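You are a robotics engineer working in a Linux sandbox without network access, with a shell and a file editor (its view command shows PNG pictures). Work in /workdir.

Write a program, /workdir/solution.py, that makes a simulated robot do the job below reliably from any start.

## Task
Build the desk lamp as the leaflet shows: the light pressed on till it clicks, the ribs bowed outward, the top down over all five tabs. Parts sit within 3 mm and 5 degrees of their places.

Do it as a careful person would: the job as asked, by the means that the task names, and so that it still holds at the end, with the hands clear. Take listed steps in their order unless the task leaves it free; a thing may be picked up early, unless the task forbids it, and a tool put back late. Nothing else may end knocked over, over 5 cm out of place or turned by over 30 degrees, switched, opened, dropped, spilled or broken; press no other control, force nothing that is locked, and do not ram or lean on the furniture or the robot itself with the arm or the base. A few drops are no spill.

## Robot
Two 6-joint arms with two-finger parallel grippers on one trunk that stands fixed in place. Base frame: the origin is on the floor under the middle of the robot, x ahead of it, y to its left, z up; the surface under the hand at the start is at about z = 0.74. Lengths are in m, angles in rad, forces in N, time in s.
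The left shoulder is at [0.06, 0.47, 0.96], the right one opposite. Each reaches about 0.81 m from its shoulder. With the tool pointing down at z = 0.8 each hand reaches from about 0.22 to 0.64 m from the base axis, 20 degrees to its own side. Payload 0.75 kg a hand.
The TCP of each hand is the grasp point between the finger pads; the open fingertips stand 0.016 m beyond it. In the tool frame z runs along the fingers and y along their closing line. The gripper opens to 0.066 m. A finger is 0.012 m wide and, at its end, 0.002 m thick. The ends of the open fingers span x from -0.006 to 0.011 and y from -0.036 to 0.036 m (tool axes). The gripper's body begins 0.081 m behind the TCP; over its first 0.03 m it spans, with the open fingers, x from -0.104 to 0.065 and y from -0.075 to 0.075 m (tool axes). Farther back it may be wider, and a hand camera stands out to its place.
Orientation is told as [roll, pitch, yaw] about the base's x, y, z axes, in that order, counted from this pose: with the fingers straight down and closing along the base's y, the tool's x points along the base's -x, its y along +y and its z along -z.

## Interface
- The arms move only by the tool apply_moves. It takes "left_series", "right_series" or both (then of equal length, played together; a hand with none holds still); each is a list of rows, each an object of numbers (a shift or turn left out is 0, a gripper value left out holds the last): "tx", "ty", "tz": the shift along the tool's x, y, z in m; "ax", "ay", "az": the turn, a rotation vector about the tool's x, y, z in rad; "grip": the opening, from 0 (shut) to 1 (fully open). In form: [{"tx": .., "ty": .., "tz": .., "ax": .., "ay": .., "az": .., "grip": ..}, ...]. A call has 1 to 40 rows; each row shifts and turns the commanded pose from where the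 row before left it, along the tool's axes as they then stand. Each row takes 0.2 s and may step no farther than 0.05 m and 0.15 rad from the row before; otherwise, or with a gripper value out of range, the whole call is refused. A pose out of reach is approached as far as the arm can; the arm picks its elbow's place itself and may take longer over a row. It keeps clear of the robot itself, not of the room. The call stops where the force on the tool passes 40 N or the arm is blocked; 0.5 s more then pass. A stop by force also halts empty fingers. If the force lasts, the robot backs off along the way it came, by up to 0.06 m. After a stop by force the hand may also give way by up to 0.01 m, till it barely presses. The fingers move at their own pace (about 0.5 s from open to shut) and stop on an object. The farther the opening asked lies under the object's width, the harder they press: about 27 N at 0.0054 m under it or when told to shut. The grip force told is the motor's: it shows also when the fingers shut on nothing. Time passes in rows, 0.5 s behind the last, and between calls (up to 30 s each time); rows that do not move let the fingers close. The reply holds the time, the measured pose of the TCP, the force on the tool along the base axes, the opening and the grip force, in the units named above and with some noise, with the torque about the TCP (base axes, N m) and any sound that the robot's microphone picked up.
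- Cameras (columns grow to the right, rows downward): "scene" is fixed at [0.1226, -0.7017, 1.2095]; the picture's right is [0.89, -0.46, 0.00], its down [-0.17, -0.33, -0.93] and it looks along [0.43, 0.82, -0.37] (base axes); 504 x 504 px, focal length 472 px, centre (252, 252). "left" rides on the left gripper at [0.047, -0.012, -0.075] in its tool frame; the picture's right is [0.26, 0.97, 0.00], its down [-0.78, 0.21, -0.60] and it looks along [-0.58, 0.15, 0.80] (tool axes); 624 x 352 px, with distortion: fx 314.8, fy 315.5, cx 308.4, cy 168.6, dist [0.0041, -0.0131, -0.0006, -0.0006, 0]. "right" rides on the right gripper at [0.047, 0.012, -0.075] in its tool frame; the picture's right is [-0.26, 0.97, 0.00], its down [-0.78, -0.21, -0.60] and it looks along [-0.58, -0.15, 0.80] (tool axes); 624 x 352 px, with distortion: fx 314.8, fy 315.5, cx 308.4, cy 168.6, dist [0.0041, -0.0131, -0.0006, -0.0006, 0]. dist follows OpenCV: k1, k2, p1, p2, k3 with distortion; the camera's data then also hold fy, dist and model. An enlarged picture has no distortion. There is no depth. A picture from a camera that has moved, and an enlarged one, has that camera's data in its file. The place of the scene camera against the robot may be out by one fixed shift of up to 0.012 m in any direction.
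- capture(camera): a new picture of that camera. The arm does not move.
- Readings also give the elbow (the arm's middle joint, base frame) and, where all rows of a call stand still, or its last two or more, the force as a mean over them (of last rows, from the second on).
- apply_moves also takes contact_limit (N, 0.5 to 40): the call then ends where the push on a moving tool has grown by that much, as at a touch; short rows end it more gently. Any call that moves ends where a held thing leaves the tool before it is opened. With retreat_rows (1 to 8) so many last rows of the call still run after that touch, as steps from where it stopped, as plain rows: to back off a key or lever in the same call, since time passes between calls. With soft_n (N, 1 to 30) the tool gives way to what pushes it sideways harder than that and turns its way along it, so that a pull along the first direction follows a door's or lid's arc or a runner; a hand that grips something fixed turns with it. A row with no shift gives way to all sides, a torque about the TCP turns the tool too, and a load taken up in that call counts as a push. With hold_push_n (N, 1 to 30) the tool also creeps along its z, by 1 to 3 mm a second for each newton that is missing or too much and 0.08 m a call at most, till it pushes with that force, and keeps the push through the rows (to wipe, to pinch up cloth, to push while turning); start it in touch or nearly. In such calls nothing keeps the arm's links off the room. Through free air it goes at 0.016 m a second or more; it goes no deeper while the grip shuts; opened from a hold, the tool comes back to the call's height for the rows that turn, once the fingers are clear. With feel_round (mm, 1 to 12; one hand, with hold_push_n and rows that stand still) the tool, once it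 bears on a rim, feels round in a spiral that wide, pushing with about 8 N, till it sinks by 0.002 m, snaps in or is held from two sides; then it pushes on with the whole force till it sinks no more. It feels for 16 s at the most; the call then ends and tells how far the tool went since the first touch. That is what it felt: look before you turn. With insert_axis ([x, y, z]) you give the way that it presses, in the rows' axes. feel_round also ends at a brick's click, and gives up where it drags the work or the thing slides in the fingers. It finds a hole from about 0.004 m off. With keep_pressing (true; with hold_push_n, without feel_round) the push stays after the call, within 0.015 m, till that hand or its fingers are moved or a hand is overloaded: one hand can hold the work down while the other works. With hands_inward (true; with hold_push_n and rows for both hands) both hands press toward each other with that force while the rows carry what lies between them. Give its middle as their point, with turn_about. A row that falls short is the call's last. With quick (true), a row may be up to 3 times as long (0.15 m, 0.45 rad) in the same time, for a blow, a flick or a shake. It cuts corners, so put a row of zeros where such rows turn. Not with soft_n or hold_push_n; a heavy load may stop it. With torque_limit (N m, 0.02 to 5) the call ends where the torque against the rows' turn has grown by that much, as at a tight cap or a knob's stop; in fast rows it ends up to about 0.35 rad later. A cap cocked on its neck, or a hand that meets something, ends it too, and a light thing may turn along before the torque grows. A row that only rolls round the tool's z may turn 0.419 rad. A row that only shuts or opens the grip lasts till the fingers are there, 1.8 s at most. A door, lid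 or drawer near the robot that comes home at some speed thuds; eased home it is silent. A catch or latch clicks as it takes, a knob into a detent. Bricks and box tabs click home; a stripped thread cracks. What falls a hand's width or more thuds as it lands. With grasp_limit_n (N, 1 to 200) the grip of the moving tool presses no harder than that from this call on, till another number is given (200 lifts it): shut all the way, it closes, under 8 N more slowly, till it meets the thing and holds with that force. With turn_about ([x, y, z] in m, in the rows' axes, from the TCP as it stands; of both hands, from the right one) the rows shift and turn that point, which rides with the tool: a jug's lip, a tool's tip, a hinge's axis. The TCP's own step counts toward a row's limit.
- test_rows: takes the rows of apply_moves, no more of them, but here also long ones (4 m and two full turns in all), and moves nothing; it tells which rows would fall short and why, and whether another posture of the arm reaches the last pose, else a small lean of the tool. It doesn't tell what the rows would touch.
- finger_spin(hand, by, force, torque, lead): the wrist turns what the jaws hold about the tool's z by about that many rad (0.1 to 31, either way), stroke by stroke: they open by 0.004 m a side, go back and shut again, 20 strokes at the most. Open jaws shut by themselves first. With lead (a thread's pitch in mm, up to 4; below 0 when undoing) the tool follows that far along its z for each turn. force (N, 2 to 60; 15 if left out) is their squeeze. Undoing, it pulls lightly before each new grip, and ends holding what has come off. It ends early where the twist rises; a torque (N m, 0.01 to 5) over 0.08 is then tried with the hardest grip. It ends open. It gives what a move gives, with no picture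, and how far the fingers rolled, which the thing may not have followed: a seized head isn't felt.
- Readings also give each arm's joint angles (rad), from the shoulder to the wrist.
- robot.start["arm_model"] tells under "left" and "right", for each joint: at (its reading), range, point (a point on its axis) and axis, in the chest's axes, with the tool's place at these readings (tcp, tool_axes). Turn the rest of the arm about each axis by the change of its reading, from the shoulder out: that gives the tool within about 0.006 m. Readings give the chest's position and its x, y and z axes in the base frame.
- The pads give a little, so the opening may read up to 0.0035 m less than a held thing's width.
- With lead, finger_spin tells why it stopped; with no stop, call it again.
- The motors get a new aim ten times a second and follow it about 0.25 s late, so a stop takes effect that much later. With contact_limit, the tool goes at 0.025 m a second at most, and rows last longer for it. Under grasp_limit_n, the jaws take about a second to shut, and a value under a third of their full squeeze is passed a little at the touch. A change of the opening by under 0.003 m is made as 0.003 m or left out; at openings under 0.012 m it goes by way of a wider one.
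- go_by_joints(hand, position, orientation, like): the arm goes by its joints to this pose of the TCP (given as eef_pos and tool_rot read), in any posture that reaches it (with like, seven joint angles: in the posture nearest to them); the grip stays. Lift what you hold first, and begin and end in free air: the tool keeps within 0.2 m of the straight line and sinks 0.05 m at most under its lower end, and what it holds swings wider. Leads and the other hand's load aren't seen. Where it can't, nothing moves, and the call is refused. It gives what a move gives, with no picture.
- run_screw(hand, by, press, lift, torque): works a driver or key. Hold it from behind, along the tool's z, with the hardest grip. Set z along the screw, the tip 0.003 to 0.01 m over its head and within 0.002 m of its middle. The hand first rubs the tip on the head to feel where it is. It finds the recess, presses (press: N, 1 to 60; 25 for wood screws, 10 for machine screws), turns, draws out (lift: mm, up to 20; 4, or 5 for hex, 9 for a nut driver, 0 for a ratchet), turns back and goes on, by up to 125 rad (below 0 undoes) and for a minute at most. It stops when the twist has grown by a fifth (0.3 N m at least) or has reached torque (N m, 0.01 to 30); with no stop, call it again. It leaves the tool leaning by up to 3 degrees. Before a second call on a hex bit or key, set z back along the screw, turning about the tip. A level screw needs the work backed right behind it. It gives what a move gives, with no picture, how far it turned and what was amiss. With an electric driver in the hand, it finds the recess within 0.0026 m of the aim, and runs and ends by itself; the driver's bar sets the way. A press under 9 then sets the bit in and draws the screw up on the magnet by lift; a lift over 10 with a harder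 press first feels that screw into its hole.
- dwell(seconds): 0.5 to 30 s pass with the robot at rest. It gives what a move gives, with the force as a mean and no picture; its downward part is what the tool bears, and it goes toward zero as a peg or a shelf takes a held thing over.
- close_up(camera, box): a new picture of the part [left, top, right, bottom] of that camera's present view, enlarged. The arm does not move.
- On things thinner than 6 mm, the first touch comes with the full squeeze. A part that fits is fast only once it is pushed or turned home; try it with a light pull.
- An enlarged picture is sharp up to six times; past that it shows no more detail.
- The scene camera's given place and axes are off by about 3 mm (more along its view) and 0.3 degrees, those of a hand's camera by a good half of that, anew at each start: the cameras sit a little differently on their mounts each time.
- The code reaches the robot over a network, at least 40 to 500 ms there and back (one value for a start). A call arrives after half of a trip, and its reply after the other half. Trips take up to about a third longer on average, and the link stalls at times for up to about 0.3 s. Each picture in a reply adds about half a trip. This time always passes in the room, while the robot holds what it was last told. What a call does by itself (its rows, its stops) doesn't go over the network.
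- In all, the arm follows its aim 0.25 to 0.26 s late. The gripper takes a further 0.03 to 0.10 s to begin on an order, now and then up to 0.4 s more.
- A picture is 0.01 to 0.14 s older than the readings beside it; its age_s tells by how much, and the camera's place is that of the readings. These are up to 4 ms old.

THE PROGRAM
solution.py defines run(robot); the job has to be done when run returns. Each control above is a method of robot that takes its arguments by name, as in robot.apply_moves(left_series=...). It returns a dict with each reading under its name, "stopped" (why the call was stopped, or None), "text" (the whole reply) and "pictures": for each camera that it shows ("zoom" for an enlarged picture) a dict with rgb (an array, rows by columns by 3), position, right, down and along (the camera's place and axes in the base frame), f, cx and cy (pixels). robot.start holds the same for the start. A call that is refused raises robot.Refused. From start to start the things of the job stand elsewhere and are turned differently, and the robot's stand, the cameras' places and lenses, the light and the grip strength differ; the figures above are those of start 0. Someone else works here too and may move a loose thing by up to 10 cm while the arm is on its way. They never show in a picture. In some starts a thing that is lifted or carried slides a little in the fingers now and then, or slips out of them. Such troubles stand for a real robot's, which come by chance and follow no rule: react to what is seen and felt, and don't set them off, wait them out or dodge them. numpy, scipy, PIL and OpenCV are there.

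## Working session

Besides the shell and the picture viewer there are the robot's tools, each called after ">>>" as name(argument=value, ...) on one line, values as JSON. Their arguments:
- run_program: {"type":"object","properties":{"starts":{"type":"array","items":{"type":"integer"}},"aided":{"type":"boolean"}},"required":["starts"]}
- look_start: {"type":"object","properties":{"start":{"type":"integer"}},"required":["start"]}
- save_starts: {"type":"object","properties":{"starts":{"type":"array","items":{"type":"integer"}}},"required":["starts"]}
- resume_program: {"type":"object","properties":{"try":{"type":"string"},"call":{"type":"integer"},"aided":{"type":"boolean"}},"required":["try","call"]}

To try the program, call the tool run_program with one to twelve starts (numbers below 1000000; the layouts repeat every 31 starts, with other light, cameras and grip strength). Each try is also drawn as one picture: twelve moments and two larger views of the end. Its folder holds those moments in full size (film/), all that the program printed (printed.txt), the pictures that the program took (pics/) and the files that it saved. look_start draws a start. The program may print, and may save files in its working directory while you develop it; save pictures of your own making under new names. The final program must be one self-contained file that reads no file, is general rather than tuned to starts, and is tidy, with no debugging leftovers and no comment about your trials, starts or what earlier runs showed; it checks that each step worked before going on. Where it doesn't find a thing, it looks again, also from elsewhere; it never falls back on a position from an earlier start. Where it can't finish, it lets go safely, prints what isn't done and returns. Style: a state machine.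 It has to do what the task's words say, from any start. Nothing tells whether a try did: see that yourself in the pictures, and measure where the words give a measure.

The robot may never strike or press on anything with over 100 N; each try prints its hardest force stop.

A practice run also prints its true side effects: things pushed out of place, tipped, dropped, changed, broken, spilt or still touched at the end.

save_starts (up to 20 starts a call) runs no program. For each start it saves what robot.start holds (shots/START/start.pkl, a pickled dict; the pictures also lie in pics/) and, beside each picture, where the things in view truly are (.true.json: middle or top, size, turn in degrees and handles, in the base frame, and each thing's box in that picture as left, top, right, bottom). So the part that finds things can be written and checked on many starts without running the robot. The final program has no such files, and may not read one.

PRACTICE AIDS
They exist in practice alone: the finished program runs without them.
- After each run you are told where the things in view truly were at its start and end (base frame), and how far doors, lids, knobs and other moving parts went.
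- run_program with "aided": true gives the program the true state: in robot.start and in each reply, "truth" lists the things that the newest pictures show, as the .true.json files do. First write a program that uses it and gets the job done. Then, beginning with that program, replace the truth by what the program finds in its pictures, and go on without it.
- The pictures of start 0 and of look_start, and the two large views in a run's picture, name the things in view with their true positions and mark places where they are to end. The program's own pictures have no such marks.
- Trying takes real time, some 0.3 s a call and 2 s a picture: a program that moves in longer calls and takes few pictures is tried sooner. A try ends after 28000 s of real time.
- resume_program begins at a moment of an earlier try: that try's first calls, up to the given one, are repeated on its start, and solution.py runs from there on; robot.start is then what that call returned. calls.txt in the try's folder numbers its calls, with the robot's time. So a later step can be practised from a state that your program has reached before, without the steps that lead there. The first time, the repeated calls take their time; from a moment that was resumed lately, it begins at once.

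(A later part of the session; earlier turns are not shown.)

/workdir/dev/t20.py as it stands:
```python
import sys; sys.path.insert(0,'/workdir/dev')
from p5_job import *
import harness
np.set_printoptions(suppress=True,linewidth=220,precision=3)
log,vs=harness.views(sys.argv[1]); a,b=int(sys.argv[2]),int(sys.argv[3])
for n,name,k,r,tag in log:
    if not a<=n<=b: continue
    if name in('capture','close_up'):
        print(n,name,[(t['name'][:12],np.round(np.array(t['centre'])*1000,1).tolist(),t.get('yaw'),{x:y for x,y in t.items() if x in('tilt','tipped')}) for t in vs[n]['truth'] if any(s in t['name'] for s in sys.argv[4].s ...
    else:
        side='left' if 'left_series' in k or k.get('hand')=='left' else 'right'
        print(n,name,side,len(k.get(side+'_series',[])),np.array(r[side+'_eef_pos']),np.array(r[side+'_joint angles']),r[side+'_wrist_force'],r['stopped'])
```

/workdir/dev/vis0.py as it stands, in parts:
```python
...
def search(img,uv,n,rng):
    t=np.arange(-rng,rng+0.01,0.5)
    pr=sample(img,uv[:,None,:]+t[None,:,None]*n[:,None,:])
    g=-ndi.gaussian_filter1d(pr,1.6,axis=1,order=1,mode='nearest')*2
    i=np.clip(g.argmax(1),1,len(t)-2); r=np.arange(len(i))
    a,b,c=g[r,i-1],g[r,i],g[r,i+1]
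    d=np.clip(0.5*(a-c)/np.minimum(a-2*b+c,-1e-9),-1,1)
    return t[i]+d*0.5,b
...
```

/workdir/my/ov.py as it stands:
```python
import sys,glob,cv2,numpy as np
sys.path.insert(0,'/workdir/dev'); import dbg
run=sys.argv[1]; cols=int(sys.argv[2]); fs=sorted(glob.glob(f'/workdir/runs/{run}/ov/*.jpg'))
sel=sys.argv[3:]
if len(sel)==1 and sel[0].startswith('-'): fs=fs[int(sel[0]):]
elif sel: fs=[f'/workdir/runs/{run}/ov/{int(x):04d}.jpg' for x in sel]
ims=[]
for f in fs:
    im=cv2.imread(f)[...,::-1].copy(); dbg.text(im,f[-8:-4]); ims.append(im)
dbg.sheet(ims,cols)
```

>>> run_program(starts=[31,33,34,35,50,51,52,53,54,55,56,57])

```text
start 31: the program ran to its end; ended at 877 s after 435 calls; force stops 0; side effects: none; picture: runs/048_start31/film.png
truly, at the start (base frame, m): lamp base middle [0.426, 0.095, 0.756], turned -87.0 degrees; shade tube middle [0.576, 0.069, 0.795], turned -148.0 degrees; plywood rib middle [0.513, -0.091, 0.816], turned 161.0 degrees; plywood rib middle [0.499, -0.135, 0.816], turned 161.0 degrees; plywood rib middle [0.484, -0.179, 0.816], turned 161.0 degrees; plywood rib middle [0.469, -0.222, 0.816], turned 161.0 degrees; plywood rib middle [0.455, -0.266, 0.816], turned 161.0 degrees; lamp top middle [0.641, 0.318, 0.753], turned 76.0 degrees; puck light middle [0.574, 0.173, 0.753], turned 45.0 degrees; slotted block middle [0.491, -0.181, 0.75], turned -109.0 degrees
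truly, at the end (base frame, m): lamp base middle [0.43, 0.3, 0.756], turned -97.0 degrees; shade tube middle [0.43, 0.3, 0.82], turned -135.0 degrees; plywood rib middle [0.47, 0.263, 0.82], turned -43.0 degrees; plywood rib middle [0.407, 0.25, 0.82], turned -115.0 degrees; plywood rib middle [0.376, 0.306, 0.82], turned 173.0 degrees; plywood rib middle [0.419, 0.353, 0.82], turned 101.0 degrees; plywood rib middle [0.478, 0.327, 0.82], turned 29.0 degrees; lamp top middle [0.43, 0.3, 0.892], turned 47.0 degrees; slotted block middle [0.49, -0.178, 0.75], turned -108.0 degrees
The lamp is built.

start 33: the program ran to its end; ended at 676 s after 380 calls; force stops 0; side effects: none; picture: runs/048_start33/film.png
truly, at the start (base frame, m): lamp base middle [0.503, 0.166, 0.756], turned 63.0 degrees; shade tube middle [0.634, 0.378, 0.795], turned -87.0 degrees; plywood rib middle [0.52, -0.061, 0.816], turned -174.0 degrees; plywood rib middle [0.524, -0.107, 0.816], turned -174.0 degrees; plywood rib middle [0.528, -0.153, 0.816], turned -174.0 degrees; plywood rib middle [0.533, -0.199, 0.816], turned -174.0 degrees; plywood rib middle [0.537, -0.245, 0.816], turned -174.0 degrees; lamp top middle [0.416, 0.473, 0.753], turned -96.0 degrees; puck light middle [0.355, 0.093, 0.753], turned -85.0 degrees; slotted block middle [0.535, -0.152, 0.75], turned -84.0 degrees
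truly, at the end (base frame, m): lamp base middle [0.46, 0.293, 0.756], turned 45.0 degrees; shade tube middle [0.459, 0.293, 0.82], turned -86.0 degrees; plywood rib middle [0.498, 0.253, 0.82], turned -46.0 degrees; plywood rib middle [0.435, 0.244, 0.82], turned -117.0 degrees; plywood rib middle [0.406, 0.301, 0.82], turned 171.0 degrees; plywood rib middle [0.509, 0.317, 0.82], turned 27.0 degrees; lamp top middle [0.46, 0.292, 0.892], turned -100.0 degrees
The lamp is built.

start 34: the program ran to its end; ended at 673 s after 438 calls; force stops 0; side effects: none; picture: runs/048_start34/film.png
truly, at the start (base frame, m): lamp base middle [0.416, 0.034, 0.756], turned 138.0 degrees; shade tube middle [0.576, 0.037, 0.795], turned -25.0 degrees; plywood rib middle [0.398, -0.123, 0.816], turned -169.0 degrees; plywood rib middle [0.407, -0.168, 0.816], turned -169.0 degrees; plywood rib middle [0.416, -0.213, 0.816], turned -169.0 degrees; plywood rib middle [0.425, -0.258, 0.816], turned -169.0 degrees; plywood rib middle [0.434, -0.303, 0.816], turned -169.0 degrees; lamp top middle [0.674, 0.299, 0.753], turned 114.0 degrees; puck light middle [0.487, 0.238, 0.753], turned 58.0 degrees; slotted block middle [0.422, -0.212, 0.75], turned -79.0 degrees
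truly, at the end (base frame, m): lamp base middle [0.42, 0.256, 0.756], turned 154.0 degrees; shade tube middle [0.42, 0.256, 0.82], turned -17.0 degrees; plywood rib middle [0.429, 0.202, 0.82], turned -80.0 degrees; plywood rib middle [0.371, 0.23, 0.82], turned -152.0 degrees; plywood rib middle [0.38, 0.294, 0.82], turned 136.0 degrees; plywood rib middle [0.444, 0.305, 0.82], turned 64.0 degrees; plywood rib middle [0.474, 0.248, 0.82], turned -8.0 degrees; lamp top middle [0.419, 0.256, 0.892], turned 10.0 degrees; slotted block middle [0.421, -0.208, 0.75], turned -79.0 degrees
The lamp is built.

start 35: the program ran to its end; ended at 665 s after 411 calls; force stops 0; side effects: none; picture: runs/048_start35/film.png
truly, at the start (base frame, m): lamp base middle [0.586, 0.119, 0.756], turned -97.0 degrees; shade tube middle [0.339, 0.233, 0.795], turned 1.0 degrees; plywood rib middle [0.404, 0.058, 0.816], turned 167.0 degrees; plywood rib middle [0.393, 0.013, 0.816], turned 167.0 degrees; plywood rib middle [0.383, -0.032, 0.816], turned 167.0 degrees; plywood rib middle [0.372, -0.076, 0.816], turned 167.0 degrees; plywood rib middle [0.362, -0.121, 0.816], turned 167.0 degrees; lamp top middle [0.589, 0.347, 0.753], turned -100.0 degrees; puck light middle [0.447, 0.148, 0.753], turned -143.0 degrees; slotted block middle [0.389, -0.033, 0.75], turned -103.0 degrees
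truly, at the end (base frame, m): lamp base middle [0.441, 0.284, 0.756], turned -113.0 degrees; shade tube middle [0.441, 0.284, 0.82], turned 16.0 degrees; plywood rib middle [0.47, 0.237, 0.82], turned -59.0 degrees; plywood rib middle [0.405, 0.243, 0.82], turned -131.0 degrees; plywood rib middle [0.391, 0.306, 0.82], turned 157.0 degrees; plywood rib middle [0.446, 0.339, 0.82], turned 85.0 degrees; plywood rib middle [0.495, 0.297, 0.82], turned 13.0 degrees; lamp top middle [0.442, 0.284, 0.892], turned 175.0 degrees
The lamp is built.

start 50: the program ran to its end; ended at 710 s after 442 calls; force stops 0; side effects: none; picture: runs/048_start50/film.png
truly, at the start (base frame, m): lamp base middle [0.564, 0.117, 0.756], turned 93.0 degrees; shade tube middle [0.383, -0.034, 0.795], turned 88.0 degrees; plywood rib middle [0.424, -0.115, 0.816], turned 144.0 degrees; plywood rib middle [0.397, -0.153, 0.816], turned 144.0 degrees; plywood rib middle [0.37, -0.19, 0.816], turned 144.0 degrees; plywood rib middle [0.343, -0.227, 0.816], turned 144.0 degrees; plywood rib middle [0.316, -0.264, 0.816], turned 144.0 degrees; lamp top middle [0.447, 0.367, 0.753], turned 58.0 degrees; puck light middle [0.594, 0.312, 0.753], turned 105.0 degrees; slotted block middle [0.375, -0.194, 0.75], turned -126.0 degrees; leaflet middle [0.757, 0.005, 0.873], turned -91.0 degrees
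truly, at the end (base frame, m): lamp base middle [0.394, 0.22, 0.756], turned 89.0 degrees; shade tube middle [0.394, 0.22, 0.82], turned 106.0 degrees; plywood rib middle [0.41, 0.168, 0.82], turned -73.0 degrees; plywood rib middle [0.349, 0.189, 0.82], turned -145.0 degrees; plywood rib middle [0.35, 0.253, 0.82], turned 143.0 degrees; plywood rib middle [0.412, 0.272, 0.82], turned 71.0 degrees; plywood rib middle [0.449, 0.22, 0.82], turned -1.0 degrees; lamp top middle [0.394, 0.22, 0.892], turned 17.0 degrees; slotted block middle [0.375, -0.191, 0.75], turned -126.0 degrees
take_rib: the rib is not where it was
The lamp is built.

start 51: the program ran to its end; ended at 693 s after 446 calls; force stops 0; side effects: none; picture: runs/048_start51/film.png
truly, at the start (base frame, m): lamp base middle [0.625, 0.103, 0.756], turned 11.0 degrees; shade tube middle [0.53, 0.429, 0.795], turned -60.0 degrees; plywood rib middle [0.409, 0.09, 0.816], turned -177.0 degrees; plywood rib middle [0.411, 0.044, 0.816], turned -177.0 degrees; plywood rib middle [0.413, -0.002, 0.816], turned -177.0 degrees; plywood rib middle [0.415, -0.048, 0.816], turned -177.0 degrees; plywood rib middle [0.417, -0.094, 0.816], turned -177.0 degrees; lamp top middle [0.384, 0.338, 0.753], turned -10.0 degrees; puck light middle [0.394, 0.224, 0.753], turned 0.0 degrees; slotted block middle [0.42, -0.002, 0.75], turned -87.0 degrees
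truly, at the end (base frame, m): lamp base middle [0.49, 0.276, 0.756], turned 9.0 degrees; shade tube middle [0.49, 0.276, 0.82], turned -79.0 degrees; plywood rib middle [0.498, 0.221, 0.82], turned -81.0 degrees; plywood rib middle [0.441, 0.251, 0.82], turned -153.0 degrees; plywood rib middle [0.451, 0.314, 0.82], turned 135.0 degrees; plywood rib middle [0.515, 0.324, 0.82], turned 63.0 degrees; plywood rib middle [0.544, 0.267, 0.82], turned -9.0 degrees; lamp top middle [0.49, 0.276, 0.892], turned 9.0 degrees
place_base: the top is not where it was
place_base: the left arm fell short: stopped in row 23 (left hand): the held thing left the tool; the commanded pose is now the measured one
The lamp is built.

start 52: the program ran to its end; ended at 760 s after 403 calls; force stops 0; side effects: none; picture: runs/048_start52/film.png
truly, at the start (base frame, m): lamp base middle [0.485, -0.008, 0.756], turned -93.0 degrees; shade tube middle [0.241, 0.079, 0.795], turned -14.0 degrees; plywood rib middle [0.613, -0.158, 0.816], turned 148.0 degrees; plywood rib middle [0.589, -0.197, 0.816], turned 148.0 degrees; plywood rib middle [0.564, -0.236, 0.816], turned 148.0 degrees; plywood rib middle [0.54, -0.275, 0.816], turned 148.0 degrees; plywood rib middle [0.515, -0.314, 0.816], turned 148.0 degrees; lamp top middle [0.51, 0.173, 0.753], turned 52.0 degrees; puck light middle [0.349, 0.329, 0.753], turned -135.0 degrees; slotted block middle [0.57, -0.24, 0.75], turned -122.0 degrees
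truly, at the end (base frame, m): lamp base middle [0.303, 0.14, 0.756], turned -77.0 degrees; shade tube middle [0.303, 0.141, 0.82], turned -2.0 degrees; plywood rib middle [0.299, 0.086, 0.82], turned -95.0 degrees; plywood rib middle [0.25, 0.128, 0.82], turned -167.0 degrees; plywood rib middle [0.274, 0.187, 0.82], turned 121.0 degrees; plywood rib middle [0.339, 0.182, 0.82], turned 49.0 degrees; plywood rib middle [0.353, 0.119, 0.82], turned -23.0 degrees; lamp top middle [0.303, 0.14, 0.892], turned -5.0 degrees; slotted block middle [0.568, -0.234, 0.75], turned -121.0 degrees
The lamp is built.

start 53: the program ran to its end; ended at 897 s after 485 calls; force stops 0; side effects: none; picture: runs/048_start53/film.png
truly, at the start (base frame, m): lamp base middle [0.417, 0.065, 0.756], turned 82.0 degrees; shade tube middle [0.607, 0.067, 0.795], turned 0.0 degrees; plywood rib middle [0.455, -0.093, 0.816], turned 158.0 degrees; plywood rib middle [0.438, -0.136, 0.816], turned 158.0 degrees; plywood rib middle [0.421, -0.178, 0.816], turned 158.0 degrees; plywood rib middle [0.404, -0.221, 0.816], turned 158.0 degrees; plywood rib middle [0.387, -0.264, 0.816], turned 158.0 degrees; lamp top middle [0.353, 0.364, 0.753], turned 128.0 degrees; puck light middle [0.491, 0.194, 0.753], turned -93.0 degrees; slotted block middle [0.427, -0.181, 0.75], turned -112.0 degrees
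truly, at the end (base frame, m): lamp base middle [0.463, 0.252, 0.756], turned 77.0 degrees; shade tube middle [0.463, 0.252, 0.82], turned 7.0 degrees; plywood rib middle [0.469, 0.198, 0.82], turned -85.0 degrees; plywood rib middle [0.413, 0.231, 0.82], turned -156.0 degrees; plywood rib middle [0.427, 0.294, 0.82], turned 132.0 degrees; plywood rib middle [0.491, 0.3, 0.82], turned 59.0 degrees; plywood rib middle [0.517, 0.241, 0.82], turned -12.0 degrees; lamp top middle [0.464, 0.253, 0.892], turned 150.0 degrees; slotted block middle [0.426, -0.173, 0.75], turned -111.0 degrees
The lamp is built.

start 54: the program ran to its end; ended at 734 s after 444 calls; force stops 0; side effects: none; picture: runs/048_start54/film.png
truly, at the start (base frame, m): lamp base middle [0.602, 0.19, 0.756], turned -25.0 degrees; shade tube middle [0.437, 0.103, 0.795], turned -126.0 degrees; plywood rib middle [0.375, -0.005, 0.816], turned 174.0 degrees; plywood rib middle [0.37, -0.051, 0.816], turned 174.0 degrees; plywood rib middle [0.366, -0.097, 0.816], turned 174.0 degrees; plywood rib middle [0.361, -0.142, 0.816], turned 174.0 degrees; plywood rib middle [0.356, -0.188, 0.816], turned 174.0 degrees; lamp top middle [0.574, 0.455, 0.753], turned -78.0 degrees; puck light middle [0.429, 0.32, 0.753], turned 146.0 degrees; slotted block middle [0.372, -0.097, 0.75], turned -96.0 degrees
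truly, at the end (base frame, m): lamp base middle [0.447, 0.272, 0.756], turned -33.0 degrees; shade tube middle [0.447, 0.271, 0.82], turned -107.0 degrees; plywood rib middle [0.482, 0.229, 0.82], turned -51.0 degrees; plywood rib middle [0.417, 0.226, 0.82], turned -122.0 degrees; plywood rib middle [0.394, 0.286, 0.82], turned 165.0 degrees; plywood rib middle [0.443, 0.327, 0.82], turned 93.0 degrees; plywood rib middle [0.498, 0.292, 0.82], turned 22.0 degrees; lamp top middle [0.446, 0.272, 0.892], turned -176.0 degrees
place_base: the light is not where it was
The lamp is built.

start 55: the program ran to its end; ended at 807 s after 444 calls; force stops 0; side effects: none; picture: runs/048_start55/film.png
truly, at the start (base frame, m): lamp base middle [0.371, 0.072, 0.756], turned 165.0 degrees; shade tube middle [0.519, -0.102, 0.795], turned 162.0 degrees; plywood rib middle [0.375, -0.214, 0.816], turned -144.0 degrees; plywood rib middle [0.402, -0.251, 0.816], turned -144.0 degrees; plywood rib middle [0.429, -0.288, 0.816], turned -144.0 degrees; plywood rib middle [0.457, -0.325, 0.816], turned -144.0 degrees; plywood rib middle [0.484, -0.362, 0.816], turned -144.0 degrees; lamp top middle [0.364, 0.283, 0.753], turned 30.0 degrees; puck light middle [0.336, -0.097, 0.753], turned 62.0 degrees; slotted block middle [0.435, -0.284, 0.75], turned -54.0 degrees; leaflet middle [0.742, -0.003, 0.873], turned -107.0 degrees
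truly, at the end (base frame, m): lamp base middle [0.418, 0.245, 0.756], turned 158.0 degrees; shade tube middle [0.419, 0.245, 0.82], turned -161.0 degrees; plywood rib middle [0.432, 0.192, 0.82], turned -76.0 degrees; plywood rib middle [0.372, 0.215, 0.82], turned -148.0 degrees; plywood rib middle [0.377, 0.28, 0.82], turned 140.0 degrees; plywood rib middle [0.439, 0.296, 0.82], turned 68.0 degrees; plywood rib middle [0.473, 0.241, 0.82], turned -4.0 degrees; lamp top middle [0.419, 0.245, 0.892], turned -58.0 degrees; slotted block middle [0.434, -0.28, 0.75], turned -53.0 degrees
The lamp is built.

start 56: the program ran to its end; ended at 701 s after 407 calls; force stops 0; side effects: none; picture: runs/048_start56/film.png
truly, at the start (base frame, m): lamp base middle [0.342, 0.073, 0.756], turned 152.0 degrees; shade tube middle [0.551, 0.265, 0.795], turned 142.0 degrees; plywood rib middle [0.456, -0.076, 0.816], turned 156.0 degrees; plywood rib middle [0.437, -0.118, 0.816], turned 156.0 degrees; plywood rib middle [0.418, -0.16, 0.816], turned 156.0 degrees; plywood rib middle [0.399, -0.202, 0.816], turned 156.0 degrees; plywood rib middle [0.381, -0.244, 0.816], turned 156.0 degrees; lamp top middle [0.542, 0.451, 0.753], turned 98.0 degrees; puck light middle [0.55, -0.009, 0.753], turned 102.0 degrees; slotted block middle [0.425, -0.163, 0.75], turned -114.0 degrees
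truly, at the end (base frame, m): lamp base middle [0.437, 0.281, 0.756], turned 159.0 degrees; shade tube middle [0.437, 0.281, 0.82], turned 156.0 degrees; plywood rib middle [0.451, 0.228, 0.82], turned -75.0 degrees; plywood rib middle [0.391, 0.251, 0.82], turned -147.0 degrees; plywood rib middle [0.394, 0.316, 0.82], turned 141.0 degrees; plywood rib middle [0.456, 0.332, 0.82], turned 69.0 degrees; plywood rib middle [0.491, 0.278, 0.82], turned -3.0 degrees; lamp top middle [0.437, 0.281, 0.892], turned 15.0 degrees; slotted block middle [0.427, -0.162, 0.75], turned -114.0 degrees
The lamp is built.

start 57: the program ran to its end; ended at 840 s after 438 calls; force stops 0; side effects: none; picture: runs/048_start57/film.png
truly, at the start (base frame, m): lamp base middle [0.439, 0.014, 0.756], turned 27.0 degrees; shade tube middle [0.632, 0.048, 0.795], turned 13.0 degrees; plywood rib middle [0.358, -0.154, 0.816], turned -152.0 degrees; plywood rib middle [0.379, -0.195, 0.816], turned -152.0 degrees; plywood rib middle [0.4, -0.236, 0.816], turned -152.0 degrees; plywood rib middle [0.422, -0.277, 0.816], turned -152.0 degrees; plywood rib middle [0.443, -0.318, 0.816], turned -152.0 degrees; lamp top middle [0.581, 0.348, 0.753], turned 113.0 degrees; puck light middle [0.629, 0.212, 0.753], turned -111.0 degrees; slotted block middle [0.406, -0.233, 0.75], turned -62.0 degrees
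truly, at the end (base frame, m): lamp base middle [0.414, 0.251, 0.756], turned 25.0 degrees; shade tube middle [0.414, 0.251, 0.82], turned 19.0 degrees; plywood rib middle [0.437, 0.201, 0.82], turned -65.0 degrees; plywood rib middle [0.374, 0.213, 0.82], turned -137.0 degrees; plywood rib middle [0.366, 0.277, 0.82], turned 151.0 degrees; plywood rib middle [0.424, 0.304, 0.82], turned 79.0 degrees; plywood rib middle [0.468, 0.257, 0.82], turned 7.0 degrees; lamp top middle [0.414, 0.251, 0.892], turned 97.0 degrees; slotted block middle [0.405, -0.229, 0.75], turned -62.0 degrees
The lamp is built.
```

```bash
cd /workdir/runs; for s in 31 33 34 35 50 51 52 53 54 55 56 57; do echo "$s $(tail -1 048_start$s/notes.txt | cut -c1-60) $(grep -c 'sink 10.5' 048_start$s/notes.txt) stands: $(grep stands 048_start$s/notes.txt | awk '{printf "%s ",$3}') seated: $(grep seated 048_start$s/notes.txt | cut -d' ' -f5- | tr '\n' '|')"; done; grep -B12 -A3 TROUBLE 048_start50/notes.txt | cut -c1-200;  grep -B12 -A6 "TROUBLE.*fell" 048_start51/notes.txt | cut -c1-250; grep -h "slid " 048_*/notes.txt | grep -v block
```

```text
31 433|871 == finish real 1231 6 stands: 0.937 0.936 0.872 0.933 0.881  seated: tube 0.972 140 [0.28 0.29 1.07] 0.374|top 0.595 119 [0.91 -0.10 -0.97] 0.550|
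33 378|670 == finish real 1054 5 stands: 0.944 0.920 0.833 0.938 0.955  seated: tube 0.958 138 [1.04 -0.80 0.91] 0.455|top 0.545 109 [0.90 -0.80 -1.05] 0.560|
34 436|668 == finish real 1096 7 stands: 0.955 0.964 0.892 0.909 0.864  seated: tube 0.924 133 [-0.10 -0.48 1.12] 0.324|top 0.630 126 [-0.32 0.71 -0.59] 0.549|
35 409|660 == finish real 1125 8 stands: 0.941 0.923 0.923 0.950 0.943  seated: tube 0.944 136 [-0.20 0.35 0.67] 0.197|top 0.595 119 [0.46 0.76 -0.76] 0.362|
50 440|703 == finish real 1142 6 stands: 0.942 0.983 0.961 0.891 0.904  seated: tube 0.965 139 [-0.36 0.67 1.06] 0.280|top 0.565 113 [-1.09 0.20 -0.64] 0.277|
51 444|689 == finish real 1181 5 stands: 0.983 0.951 0.909 0.881 0.897  seated: tube 0.910 131 [0.47 -0.14 0.80] 0.317|top 0.615 123 [0.51 -0.16 -0.81] 0.092|
52 401|753 == finish real 1174 5 stands: 0.940 0.971 0.954 0.968 0.967  seated: tube 0.931 134 [0.25 0.33 1.08] 0.319|top 0.530 106 [0.69 -0.17 -0.87] 0.079|
53 483|891 == finish real 1331 7 stands: 0.944 0.938 0.920 0.924 0.890  seated: tube 0.951 137 [-0.25 -1.21 1.31] 0.357|top 0.590 118 [-0.2 -1.6 -0.8] 0.442|
54 442|729 == finish real 1235 7 stands: 0.912 0.899 0.806 0.901 0.888  seated: tube 0.965 139 [0.23 -0.63 0.94] 0.372|top 0.610 122 [-0.06 -0.16 -0.87] 0.399|
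55 442|801 == finish real 1205 6 stands: 0.909 0.950 0.946 0.941 0.935  seated: tube 0.951 137 [1.5 1.1 1.5] 0.308|top 0.625 125 [-0.05 -0.76 -0.84] 0.268|
56 405|696 == finish real 1162 8 stands: 0.745 0.868 0.809 0.674 0.786  seated: tube 0.896 129 [-0.0 -0.3 1.6] 0.256|top 0.620 124 [-0.20 -0.84 -0.89] 0.517|
57 436|834 == finish real 1274 7 stands: 0.903 0.956 0.946 0.964 0.972  seated: tube 0.896 129 [-0.74 0.90 1.38] 0.393|top 0.615 123 [-0.50 0.42 -1.16] 0.410|
321|516   slot 1.000 78 [0.2 -0.1 0.0 0.0 0.1 -2.3]
323|520    settle left [-0.11 -1.03 0.68] [0.06 0.01 0.06] trim [0.0 -3.4 -1.0 0.0 0.0 0.0]
324|522    settle left [-0.03 0.39 0.56] [0.04 -0.03 -0.01] trim [0.0 -3.1 -2.5 0.0 0.0 0.0]
325|524   sink 10.5 [-0.1 -0.9 9.7] [-0.23 0.04 -0.08] [0.2 -0.4 -1.8]
326|526   sink 6.5 [0.0 -0.6 6.7] [-0.03 0.02 -0.08] [0.2 0.5 -1.9]
327|528   sink -3.0 [-0.54 0.31 -0.91] [0.21 0.10 0.24] [-0.70 1.40 1.00]
332|534   stands 0.891 205 [0.2 0.0 -2.3] [0.05 -0.24 0.28]
332|534 == decide real 872
332|534 == take_rib real 872
335|538   measure block 0.809 [0.53 0.32] 132 d [-5.4 -1.1 -6.7] tilt 0.115
339|545    settle left [-0.4 1.0 -2.2] [-0.04 -0.12 0.11] trim [0.0 -2.8 0.5 0.0 0.0 0.0]
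340|545   rib 0.000 0 [0.00 0.00 0.00] [0.00 0.00 0.00]
340|545 !! TROUBLE take_rib the rib is not where it was
340|545 == recover real 886
346|553 == survey real 893
360|567   spotted tube 0.500 [398.7 217.4 765.0]
96|152   bring at 0.786
102|163 == decide real 322
102|163 == place_base real 322
107|169   measure base 1.000 [0.98 0.97] 208 d [-0.91 0.06 -0.43] tilt 0.098
112|179    settle left [-5.5 -0.8 -5.3] [0.12 -0.36 0.29] trim [0.0 -0.3 3.9 0.0 0.0 0.0]
113|180    settle left [-0.4 -0.6 -2.2] [0.09 0.39 0.16] trim [0.0 1.2 5.8 0.0 0.0 0.0]
114|180   measure base 0.411 [0.93 0.94] 132 d [-0.05 0.10 0.07] tilt 0.111
115|183   at grasp [0.67 1.13 -0.87] [0.04 0.08 0.00]
116|184   gripped base 15.5 27.3
117|184   measure base 0.304 [0.88] 95 d [0.36 0.09 0.32] tilt 0.073
117|184   in hand base [3.5 0.2 19.3]
118|189   >> stopped in row 23 (left hand): the held thing left the tool; the commanded pose is now the measured one | 
118|189 !! TROUBLE place_base the left arm fell short: stopped in row 23 (left hand): the held thing left the tool; the commanded pose is now the measured one
118|189 == recover real 369
124|197 == survey real 379
138|209   spotted base 0.982 [487.0 279.5 765.0]
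141|213   sight left 0.982 0.965 251 d [-0.95 0.15 -0.67] tilt 0.196 rise 0.488
144|217   sight left 1.000 0.965 218 d [-0.19 0.10 -0.11] tilt 0.311 rise 0.823
144|217   spotted block 0.770 [419.6 2.4 760.0]
57|119   slid [-7.7 -5.3 0.1] 15.6
58|121   slid [-3.4 -1.0 0.4] 15.6
55|109   slid [-5.2 -5.8 0.3] 15.5
56|111   slid [-4.5 -2.4 0.2] 15.5
75|118   slid [-11.1 0.8 0.9] 15.5
76|120   slid [-2.7 1.5 1.0] 15.5
76|126   slid [-5.7 -1.7 -0.5] 15.6
77|128   slid [-5.7 -0.9 -0.6] 15.6
56|95   slid [0.3 3.3 0.5] 15.6
57|97   slid [-0.2 3.3 0.7] 15.6
78|154   slid [2.9 1.5 -0.3] 15.4
79|156   slid [1.2 1.8 -0.1] 15.4
75|143   slid [-11.2 1.8 1.2] 15.6
76|145   slid [-3.7 -0.2 1.0] 15.6
115|214   slid [-2.8 1.2 1.1] 15.6
116|216   slid [-2.4 1.8 1.0] 15.6
119|196   slid [-0.27 -0.89 -0.76] 15.6
120|198   slid [-0.68 -0.24 -0.76] 15.6
78|146   slid [-12.9 4.0 -0.3] 15.6
79|148   slid [3.7 -0.0 0.1] 15.6
55|98   slid [-7.2 3.8 0.9] 15.7
56|100   slid [-5.3 1.6 1.0] 15.7
59|120   slid [-6.4 -8.1 1.3] 15.4
60|122   slid [-3.5 -1.2 1.1] 15.4
```

View /workdir/runs/048_start51/film.png

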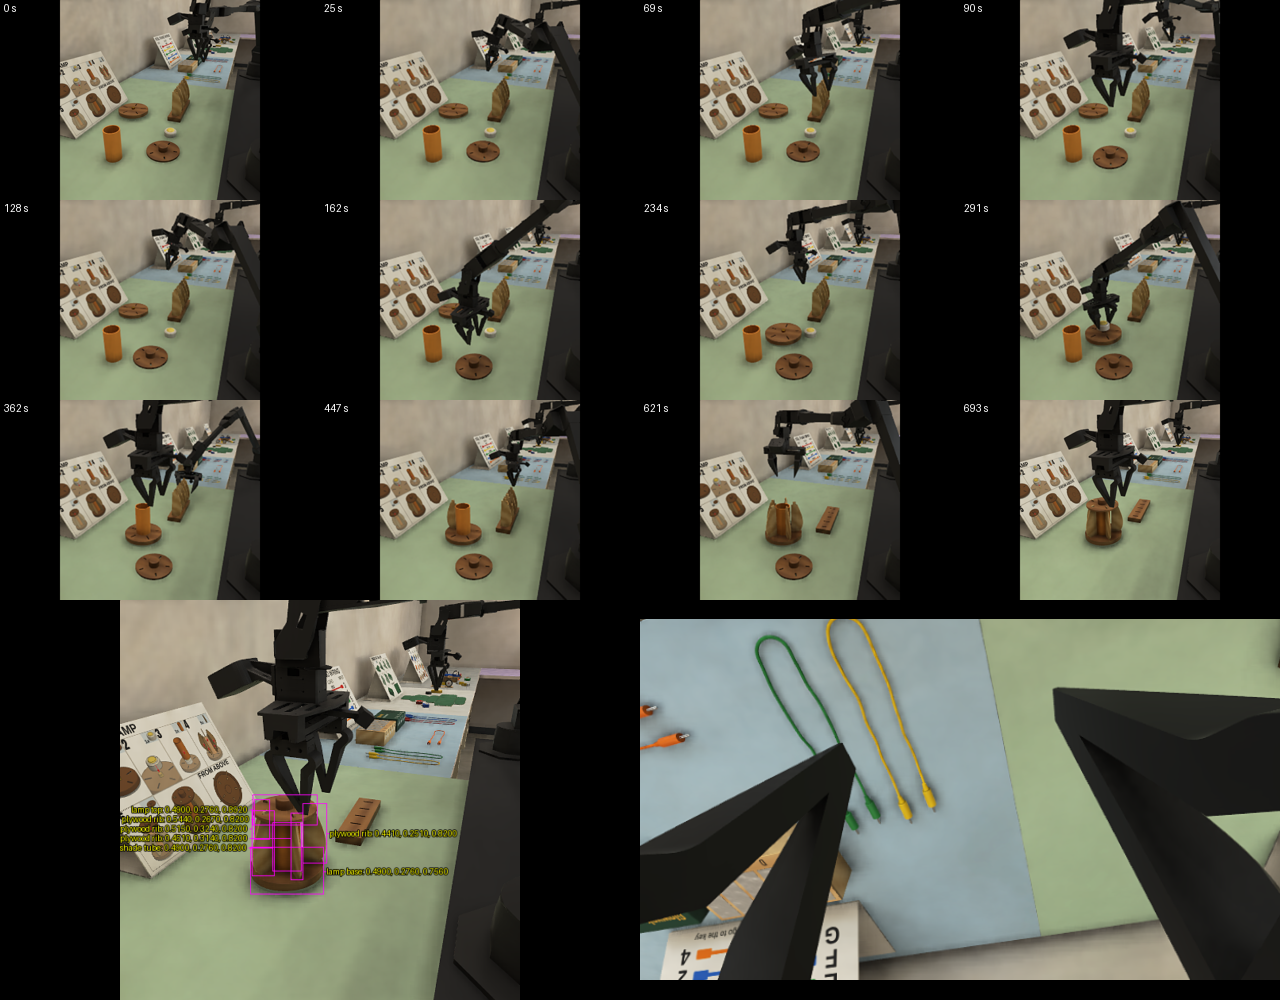

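```bash
cd /workdir && python3 my/ov.py 048_start50 2 335 340; grep -h "measure block" runs/048_*/notes.txt | awk '{print}' | cut -d' ' -f4- | sort -k4 | awk '{ if (1) print }' | python3 -c "
import sys,re
for l in sys.stdin:
    m=re.search(r'd \[(\S+) (\S+) (\S+)\]',l)
    if abs(float(m[3]))>3: print(l.strip())
"; cd dev; python3 t20.py 048_start51 116 119 2>&1 | cut -c1-600 | head -30
```

```text
measure block 1.000 [0.00 0.90] 186 d [21.1 5.3 -3.9] tilt 0.748
measure block 0.796 [0.29 0.28] 72 d [1.6 -0.0 6.5] tilt 0.860
measure block 0.810 [0.51 0.51] 175 d [1.9 0.3 -6.8] tilt 0.233
measure block 0.809 [0.53 0.32] 132 d [-5.4 -1.1 -6.7] tilt 0.115
measure block 0.806 [0.63 0.51] 158 d [2.1 0.9 -6.1] tilt 0.241
measure block 0.976 [0.64 0.81] 166 d [-2.0 -0.0 -12.6] tilt 0.249
measure block 0.809 [0.70 0.50] 175 d [2.2 1.8 -7.9] tilt 0.223
measure block 0.806 [0.71 0.48] 170 d [0.9 3.9 -6.4] tilt 0.330
measure block 0.796 [0.74 0.70] 183 d [0.8 2.7 -7.1] tilt 0.383
measure block 0.555 [0.78 0.12] 74 d [1.0 -1.9 3.1] tilt 0.667
measure block 0.590 [0.78 0.77] 76 d [0.2 -0.7 3.2] tilt 0.695
measure block 0.976 [0.82 0.76] 168 d [0.6 2.1 -11.1] tilt 0.277
measure block 0.765 [0.96 0.96] 162 d [0.4 0.1 3.1] tilt 0.514
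measure block 0.964 [0.97 0.97] 197 d [-0.5 2.8 -3.6] tilt 0.760
116 apply_moves left 1 [0.621 0.108 0.786] [ 0.517  1.049  0.     0.86   0.274  0.752 -0.476] [3.3, -1.6, 3.3] None
Traceback (most recent call last):
  File "/workdir/dev/t20.py", line 9, in <module>
    print(n,name,[(t['name'][:12],np.round(np.array(t['centre'])*1000,1).tolist(),t.get('yaw'),{x:y for x,y in t.items() if x in('tilt','tipped')}) for t in vs[n]['truth'] if any(s in t['name'] for s in sys.argv[4].split(','))])
                                                                                                                                                             ~~~~~^^^^^^^^^
TypeError: 'NoneType' object is not iterable
```

View /workdir/my/m1.png

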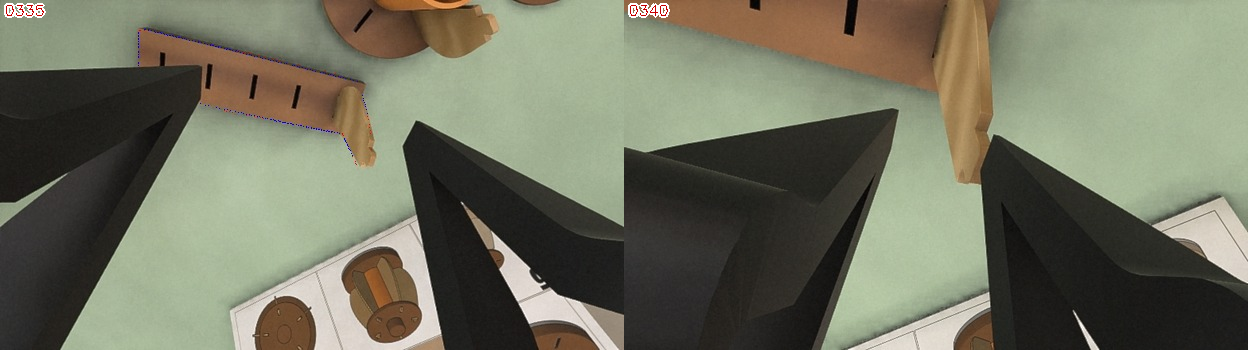

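```bash
cd /workdir/runs; for s in 31 33 34 35 50 51 52 53 54 55 56 57; do echo "== $s"; awk '/== /{st=$3} st=="take_rib" && /measure block|  rib |before/' 048_start$s/notes.txt | sed 's/measure block/B/' | paste - - - | cut -c1-230; done
```

```text
== 31
210|416   B 0.691 [0.58 0.26] 272 d [2.5 4.2 1.0] tilt 0.515	216|429   rib 0.650 52 [0.30 0.39 -0.66] [-0.15 0.07 0.20]	220|439   before [-0.3 0.5 -2.5 0.6 -0.2 -0.4]
241|483   B 0.767 [0.47 0.47] 213 d [1.5 -0.4 1.7] tilt 1.324	247|494   rib 0.646 53 [1.8 0.6 -1.3] [-0.12 0.38 0.03]	251|504   before [-0.4 0.7 -0.7 -0.2 2.8 -4.9]
280|561   B 0.753 [0.44 0.45] 170 d [-1.24 0.07 -0.21] tilt 0.610	285|570   rib 0.642 52 [0.81 -0.32 -0.82] [-0.15 0.17 -0.43]	288|578   before [-0.2 0.9 0.0 -3.4 2.3 1.9]
308|616   B 0.800 [0.47 0.50] 167 d [0.30 0.34 0.17] tilt 0.473	313|626   rib 0.596 53 [0.41 0.87 -0.52] [-0.01 0.08 -0.47]	316|634   before [0.2 0.8 0.5 -0.4 2.6 -1.1]
337|676   B 0.809 [0.48 0.51] 128 d [-0.22 0.06 -0.11] tilt 0.428	342|685   rib 0.544 49 [-0.57 0.25 -0.48] [-0.08 0.19 -0.68]	345|693   before [-0.7 -0.1 0.1 1.5 2.0 -1.5]
== 33
186|329   B 0.700 [0.68 0.67] 316 d [1.4 2.6 2.0] tilt 0.464	192|340   rib 0.667 52 [0.22 0.41 -0.28] [0.25 0.06 0.16]	196|350   before [-0.7 -0.6 0.2 -2.2 0.9 2.6]
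217|389   B 0.738 [0.47 0.47] 208 d [0.2 -0.0 2.0] tilt 0.626	222|398   rib 0.662 53 [-0.41 1.08 -0.57] [0.43 0.05 0.54]	226|406   before [0.2 0.4 0.6 -2.5 -0.7 2.7]
246|442   B 0.752 [0.54 0.47] 201 d [1.5 2.1 -0.5] tilt 0.803	251|450   rib 0.654 51 [1.7 0.9 -0.2] [0.16 0.11 -0.61]	254|456   before [-0.5 -0.2 0.2 1.2 0.5 2.2]
274|489   B 0.790 [0.56 0.56] 187 d [-0.42 0.54 -1.40] tilt 0.433	279|497   rib 0.632 48 [1.27 0.61 0.16] [0.20 -0.03 -0.88]	283|506   before [-0.7 -0.5 -0.3 2.9 0.6 -1.6]
304|542   B 0.806 [0.71 0.48] 170 d [0.9 3.9 -6.4] tilt 0.330	309|549   rib 0.648 46 [1.6 2.7 1.2] [0.34 -0.16 -0.70]	312|556   before [-0.5 0.3 0.1 -2.5 -1.5 3.4]
== 34
205|310   B 0.708 [0.55 0.56] 273 d [1.2 1.2 1.8] tilt 1.538	211|319   rib 0.641 50 [1.9 -0.2 -1.2] [-0.14 0.29 0.09]	215|327   before [-0.3 2.8 2.0 -6.6 6.8 -5.0]
253|388   B 0.759 [0.56 0.52] 249 d [-0.0 0.9 1.6] tilt 1.315	258|394   rib 0.640 48 [3.4 -0.0 -0.5] [-0.02 0.01 0.00]	261|400   before [-0.9 0.9 -0.1 -3.9 -1.0 -2.2]
281|432   B 0.752 [0.50 0.51] 193 d [-0.6 1.9 -0.9] tilt 0.812	286|439   rib 0.628 49 [2.1 1.2 -0.3] [-0.00 -0.03 -0.56]	289|445   before [0.9 0.2 0.9 -3.4 2.3 0.5]
310|476   B 0.810 [0.50 0.49] 172 d [-0.38 -0.63 -0.42] tilt 0.392	315|483   rib 0.650 52 [0.78 0.99 -0.23] [0.05 0.12 -0.64]	319|491   before [-0.8 1.0 0.8 -5.9 1.5 -0.1]
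339|519   B 0.809 [0.50 0.49] 121 d [0.4 -1.6 0.1] tilt 0.382	344|526   rib 0.667 36 [0.40 0.03 -0.02] [-0.03 -0.01 -0.31]	347|531   before [0.2 0.6 0.9 -1.7 1.5 -2.0]
== 35
188|301   B 0.700 [0.74 0.74] 350 d [1.9 0.1 2.9] tilt 0.463	194|311   rib 0.694 59 [0.04 1.45 -0.58] [0.37 0.17 0.04]	198|319   before [-0.3 0.1 -3.1 0.6 -0.6 1.4]
219|357   B 0.749 [0.53 0.54] 239 d [0.7 1.0 2.8] tilt 1.059	224|364   rib 0.701 54 [3.1 0.4 -0.5] [0.15 0.01 -0.38]	228|373   before [0.8 1.4 -0.6 -2.9 4.2 2.1]
248|405   B 0.763 [0.48 0.52] 192 d [0.61 1.21 1.50] tilt 0.667	253|412   rib 0.680 51 [2.8 0.8 -0.1] [0.18 0.00 -0.80]	257|420   before [0.2 0.1 -0.5 -4.0 1.3 -1.7]
278|454   B 0.800 [0.52 0.51] 169 d [0.76 1.35 -0.62] tilt 0.379	284|463   rib 0.675 54 [2.3 1.8 0.5] [0.20 0.01 -0.87]	288|471   before [-0.6 1.1 1.3 -8.4 8.6 0.9]
323|524   B 0.806 [0.49 0.50] 125 d [-1.3 0.1 1.9] tilt 0.298	329|533   rib 0.738 62 [0.83 0.36 -0.15] [0.05 0.02 -0.65]	333|541   before [-1.7 -0.4 -1.3 -1.5 -3.8 3.0]
== 50
206|325   B 0.700 [0.55 0.64] 300 d [0.6 3.9 0.4] tilt 0.563	211|334   rib 0.863 63 [0.73 -0.72 -0.63] [-0.44 0.00 0.32]	214|340   before [0.7 -0.2 -0.8 1.4 3.0 1.0]
243|388   B 0.757 [0.69 0.69] 310 d [-0.47 0.18 0.47] tilt 0.491	249|397   rib 0.776 66 [0.18 -0.90 -0.76] [-0.40 0.04 0.26]	253|405   before [-1.2 -0.8 -2.1 1.8 -3.8 1.8]
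274|438   B 0.787 [0.44 0.43] 165 d [0.19 0.52 -0.10] tilt 0.742	279|445   rib 0.726 53 [2.1 -0.7 -0.6] [-0.32 0.06 -0.20]	283|453   before [0.9 1.0 0.7 -1.4 0.1 -1.8]
304|486   B 0.810 [0.51 0.51] 175 d [1.9 0.3 -6.8] tilt 0.233	310|496   rib 0.744 58 [1.24 0.89 1.20] [-0.07 -0.24 -0.65]	314|504   before [-4.7 0.3 -5.6 -2.2 -16.4 1.5]
335|538   B 0.809 [0.53 0.32] 132 d [-5.4 -1.1 -6.7] tilt 0.115	340|545   rib 0.000 0 [0.00 0.00 0.00] [0.00 0.00 0.00]	364|580   B 0.796 [0.29 0.28] 72 d [1.6 -0.0 6.5] tilt 0.860
369|587   rib 0.613 46 [-0.7 1.8 -1.5] [4.0 0.7 -0.2]	373|595   before [0.2 1.1 -0.2 0.6 -1.5 1.8]	
== 51
249|386   B 0.700 [0.65 0.66] 306 d [0.4 3.6 1.4] tilt 0.319	255|395   rib 0.627 47 [0.12 0.26 -0.29] [-0.00 0.04 0.23]	259|403   before [-2.3 -1.9 -8.6 8.8 -7.0 1.6]
281|440   B 0.749 [0.48 0.47] 211 d [0.84 0.30 1.13] tilt 0.753	287|449   rib 0.654 51 [1.29 0.13 -0.85] [-0.06 0.24 -0.37]	290|455   before [-0.15 1.08 -1.41 0.44 0.38 0.59]
310|488   B 0.774 [0.49 0.47] 184 d [0.35 1.23 -0.48] tilt 0.673	315|495   rib 0.658 50 [1.6 1.3 -0.3] [0.06 0.13 -0.50]	319|503   before [0.5 0.8 -1.6 -1.9 2.9 0.3]
339|532   B 0.800 [0.52 0.51] 177 d [0.23 0.09 -1.34] tilt 0.348	345|541   rib 0.649 50 [1.32 1.07 -0.03] [0.01 0.12 -0.72]	349|549   before [0.3 1.0 1.5 -1.4 2.9 -0.5]
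370|579   B 0.820 [0.49 0.48] 122 d [-0.82 0.14 0.70] tilt 0.225	375|586   rib 0.610 47 [0.67 0.02 -0.54] [-0.03 0.17 -0.61]	378|592   before [0.9 1.3 -1.3 -2.3 3.9 -2.3]
== 52
209|391   B 0.681 [0.70 0.37] 322 d [1.0 1.6 1.3] tilt 0.454	215|403   rib 0.693 52 [0.63 0.27 -0.44] [-0.12 0.04 0.30]	218|410   before [-0.4 0.1 1.5 -3.0 0.5 1.1]
239|452   B 0.737 [0.57 0.57] 245 d [1.8 0.7 2.2] tilt 1.469	244|460   rib 0.693 52 [2.5 1.3 -0.9] [-0.08 0.21 0.01]	247|468   before [0.9 0.5 -1.3 0.7 4.1 0.2]
268|507   B 0.752 [0.51 0.49] 187 d [0.09 0.87 -0.03] tilt 1.286	273|516   rib 0.730 54 [2.5 1.1 -0.4] [-0.08 0.13 -0.17]	276|523   before [0.2 1.1 -1.8 -0.2 3.4 -1.5]
297|561   B 0.800 [0.51 0.49] 164 d [0.3 2.0 -1.9] tilt 0.640	302|570   rib 0.701 54 [1.1 1.9 0.1] [-0.07 0.02 -0.71]	305|577   before [-0.5 0.2 -0.6 1.4 -2.0 0.6]
325|612   B 0.809 [0.70 0.50] 175 d [2.2 1.8 -7.9] tilt 0.223	331|623   rib 0.689 51 [0.3 3.1 0.8] [-0.04 0.02 -0.64]	334|630   before [1.2 0.2 0.6 0.4 6.6 1.0]
== 53
246|449   B 0.708 [0.49 0.51] 240 d [-0.1 2.3 1.3] tilt 0.548	251|458   rib 0.614 51 [0.64 0.81 -1.01] [-0.13 0.17 0.25]	255|468   before [-2.0 -1.2 -5.8 5.3 -7.9 1.6]
285|527   B 0.767 [0.56 0.48] 245 d [0.2 -0.4 2.2] tilt 1.503	290|535   rib 0.640 48 [3.8 -0.5 -0.8] [-0.27 0.10 -0.22]	293|542   before [0.6 1.5 1.6 -1.8 3.2 -0.0]
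313|580   B 0.763 [0.46 0.44] 172 d [0.1 3.0 0.7] tilt 1.126	318|589   rib 0.635 47 [3.0 0.4 -0.7] [-0.28 0.15 -0.41]	322|598   before [-0.3 -1.4 -0.3 4.7 -3.1 2.1]
343|636   B 0.800 [0.55 0.52] 184 d [-1.7 1.9 -1.9] tilt 0.736	348|645   rib 0.671 53 [1.5 1.6 0.2] [-0.04 -0.13 -0.76]	351|652   before [-1.1 0.2 -1.5 3.0 -1.4 1.7]
379|700   B 0.809 [0.49 0.51] 127 d [-1.28 -0.41 -0.07] tilt 0.464	384|709   rib 0.649 50 [1.5 -0.6 -0.4] [-0.20 0.05 -0.79]	388|718   before [0.8 -0.6 0.8 -0.3 1.7 -0.0]
== 54
228|368   B 0.710 [0.67 0.67] 314 d [3.6 1.0 1.3] tilt 0.584	234|378   rib 0.718 56 [1.6 -0.3 -0.7] [-0.15 -0.02 -0.00]	238|387   before [-1.7 1.1 3.1 -3.8 -0.4 -0.7]
267|438   B 0.749 [0.54 0.54] 241 d [0.4 1.9 1.7] tilt 1.165	273|448   rib 0.701 54 [3.0 -0.9 -0.9] [-0.19 0.29 -0.29]	277|456   before [-0.7 0.4 0.1 -1.3 3.0 -1.0]
306|504   B 0.763 [0.53 0.51] 197 d [-0.2 1.9 -0.2] tilt 0.796	311|511   rib 0.720 54 [2.2 -0.1 -0.6] [-0.11 0.17 -0.60]	315|520   before [0.6 0.0 2.5 1.2 1.2 -0.2]
336|553   B 0.790 [0.56 0.52] 187 d [-0.5 1.4 -1.6] tilt 0.701	341|561   rib 0.645 49 [1.8 0.8 0.2] [-0.10 0.02 -0.79]	345|569   before [0.1 0.1 -0.7 0.5 -2.3 5.4]
366|603   B 0.806 [0.63 0.51] 158 d [2.1 0.9 -6.1] tilt 0.241	371|611   rib 0.649 50 [2.1 1.4 0.7] [-0.02 -0.11 -0.67]	375|619   before [-0.9 0.2 -2.2 2.3 0.3 -2.2]
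== 55
231|418   B 0.803 [0.46 0.51] 304 d [-1.1 2.8 1.3] tilt 0.309	237|429   rib 0.667 56 [0.9 2.4 -0.6] [0.37 -0.06 0.19]	241|438   before [0.2 1.9 1.1 -9.5 0.7 1.6]
263|481   B 0.750 [0.51 0.51] 228 d [1.6 0.8 2.2] tilt 1.320	269|491   rib 0.663 55 [2.3 1.7 -0.9] [0.22 0.17 0.30]	273|500   before [-0.9 0.7 0.2 -1.9 2.9 -2.1]
294|540   B 0.750 [0.49 0.51] 190 d [0.1 -0.2 1.7] tilt 1.094	299|548   rib 0.649 48 [1.9 -0.4 -0.4] [-0.14 0.06 0.25]	302|555   before [-0.9 0.6 -0.3 0.6 2.0 -1.2]
323|591   B 0.800 [0.50 0.45] 165 d [-0.6 2.1 0.4] tilt 0.919	329|601   rib 0.656 40 [1.6 1.3 -0.1] [0.03 0.14 -0.23]	333|610   before [-1.3 -1.1 -1.4 3.9 -1.0 -2.1]
363|660   B 0.820 [0.52 0.52] 130 d [2.0 -0.5 0.4] tilt 0.795	369|670   rib 0.635 40 [2.5 -0.3 -0.1] [-0.03 0.07 -0.45]	373|680   before [-0.6 0.3 -0.5 2.0 -0.3 -1.9]
== 56
186|315   B 0.746 [0.49 0.47] 239 d [-14.2 -1.9 3.0] tilt 1.596	192|326   rib 0.645 49 [2.5 0.6 -0.7] [-0.13 0.05 0.25]	196|335   before [-2.3 -0.7 -2.0 4.1 -5.1 1.4]
217|375   B 0.759 [0.46 0.47] 211 d [-1.36 1.18 1.16] tilt 0.897	223|385   rib 0.656 59 [1.34 -0.00 -0.59] [-0.11 -0.19 -0.24]	226|392   before [0.5 -0.6 -1.9 0.2 1.3 1.2]
270|465   B 0.764 [0.47 0.46] 179 d [-0.06 0.79 1.45] tilt 0.791	276|475   rib 0.675 54 [1.27 0.17 -0.87] [-0.16 0.10 -0.16]	279|482   before [-0.5 -0.1 -0.4 2.4 -0.3 -3.9]
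300|516   B 0.810 [0.48 0.47] 161 d [0.09 0.55 0.82] tilt 0.726	305|524   rib 0.659 56 [1.5 -0.0 -0.5] [-0.17 -0.01 -0.24]	309|533   before [0.5 0.5 0.8 0.2 1.6 0.9]
330|568   B 0.809 [0.49 0.49] 124 d [0.78 -0.18 0.20] tilt 0.340	335|576   rib 0.643 54 [0.16 -0.20 -0.33] [-0.25 0.05 -0.57]	339|584   before [-0.9 0.4 1.1 3.0 -1.0 0.1]
== 57
210|398   B 0.710 [0.64 0.63] 300 d [-0.00 1.13 1.37] tilt 0.691	216|410   rib 0.658 48 [1.08 -0.42 -0.56] [-0.08 0.05 0.11]	220|420   before [0.5 1.8 1.8 -0.5 1.3 -0.7]
242|465   B 0.748 [0.49 0.48] 215 d [-0.90 1.09 0.97] tilt 0.657	248|476   rib 0.636 49 [1.23 -0.40 -0.19] [-0.03 -0.09 0.07]	252|486   before [-0.1 0.3 -1.6 -0.9 -1.3 -0.4]
273|529   B 0.764 [0.49 0.45] 184 d [0.24 1.18 0.25] tilt 0.579	278|537   rib 0.693 52 [1.7 -0.1 -0.5] [-0.03 0.13 -0.46]	281|544   before [0.4 -0.2 -1.6 -3.2 2.0 -2.5]
310|598   B 0.790 [0.57 0.55] 195 d [0.23 0.83 -0.88] tilt 0.567	315|606   rib 0.696 39 [1.8 0.3 0.0] [0.03 0.05 -0.52]	319|616   before [0.9 -0.2 -2.6 1.8 2.0 1.6]
340|653   B 0.796 [0.74 0.70] 183 d [0.8 2.7 -7.1] tilt 0.383	346|664   rib 0.571 28 [2.2 1.6 0.1] [0.22 -0.04 -0.19]	349|671   before [0.9 1.4 -0.8 -4.7 3.8 2.9]
```

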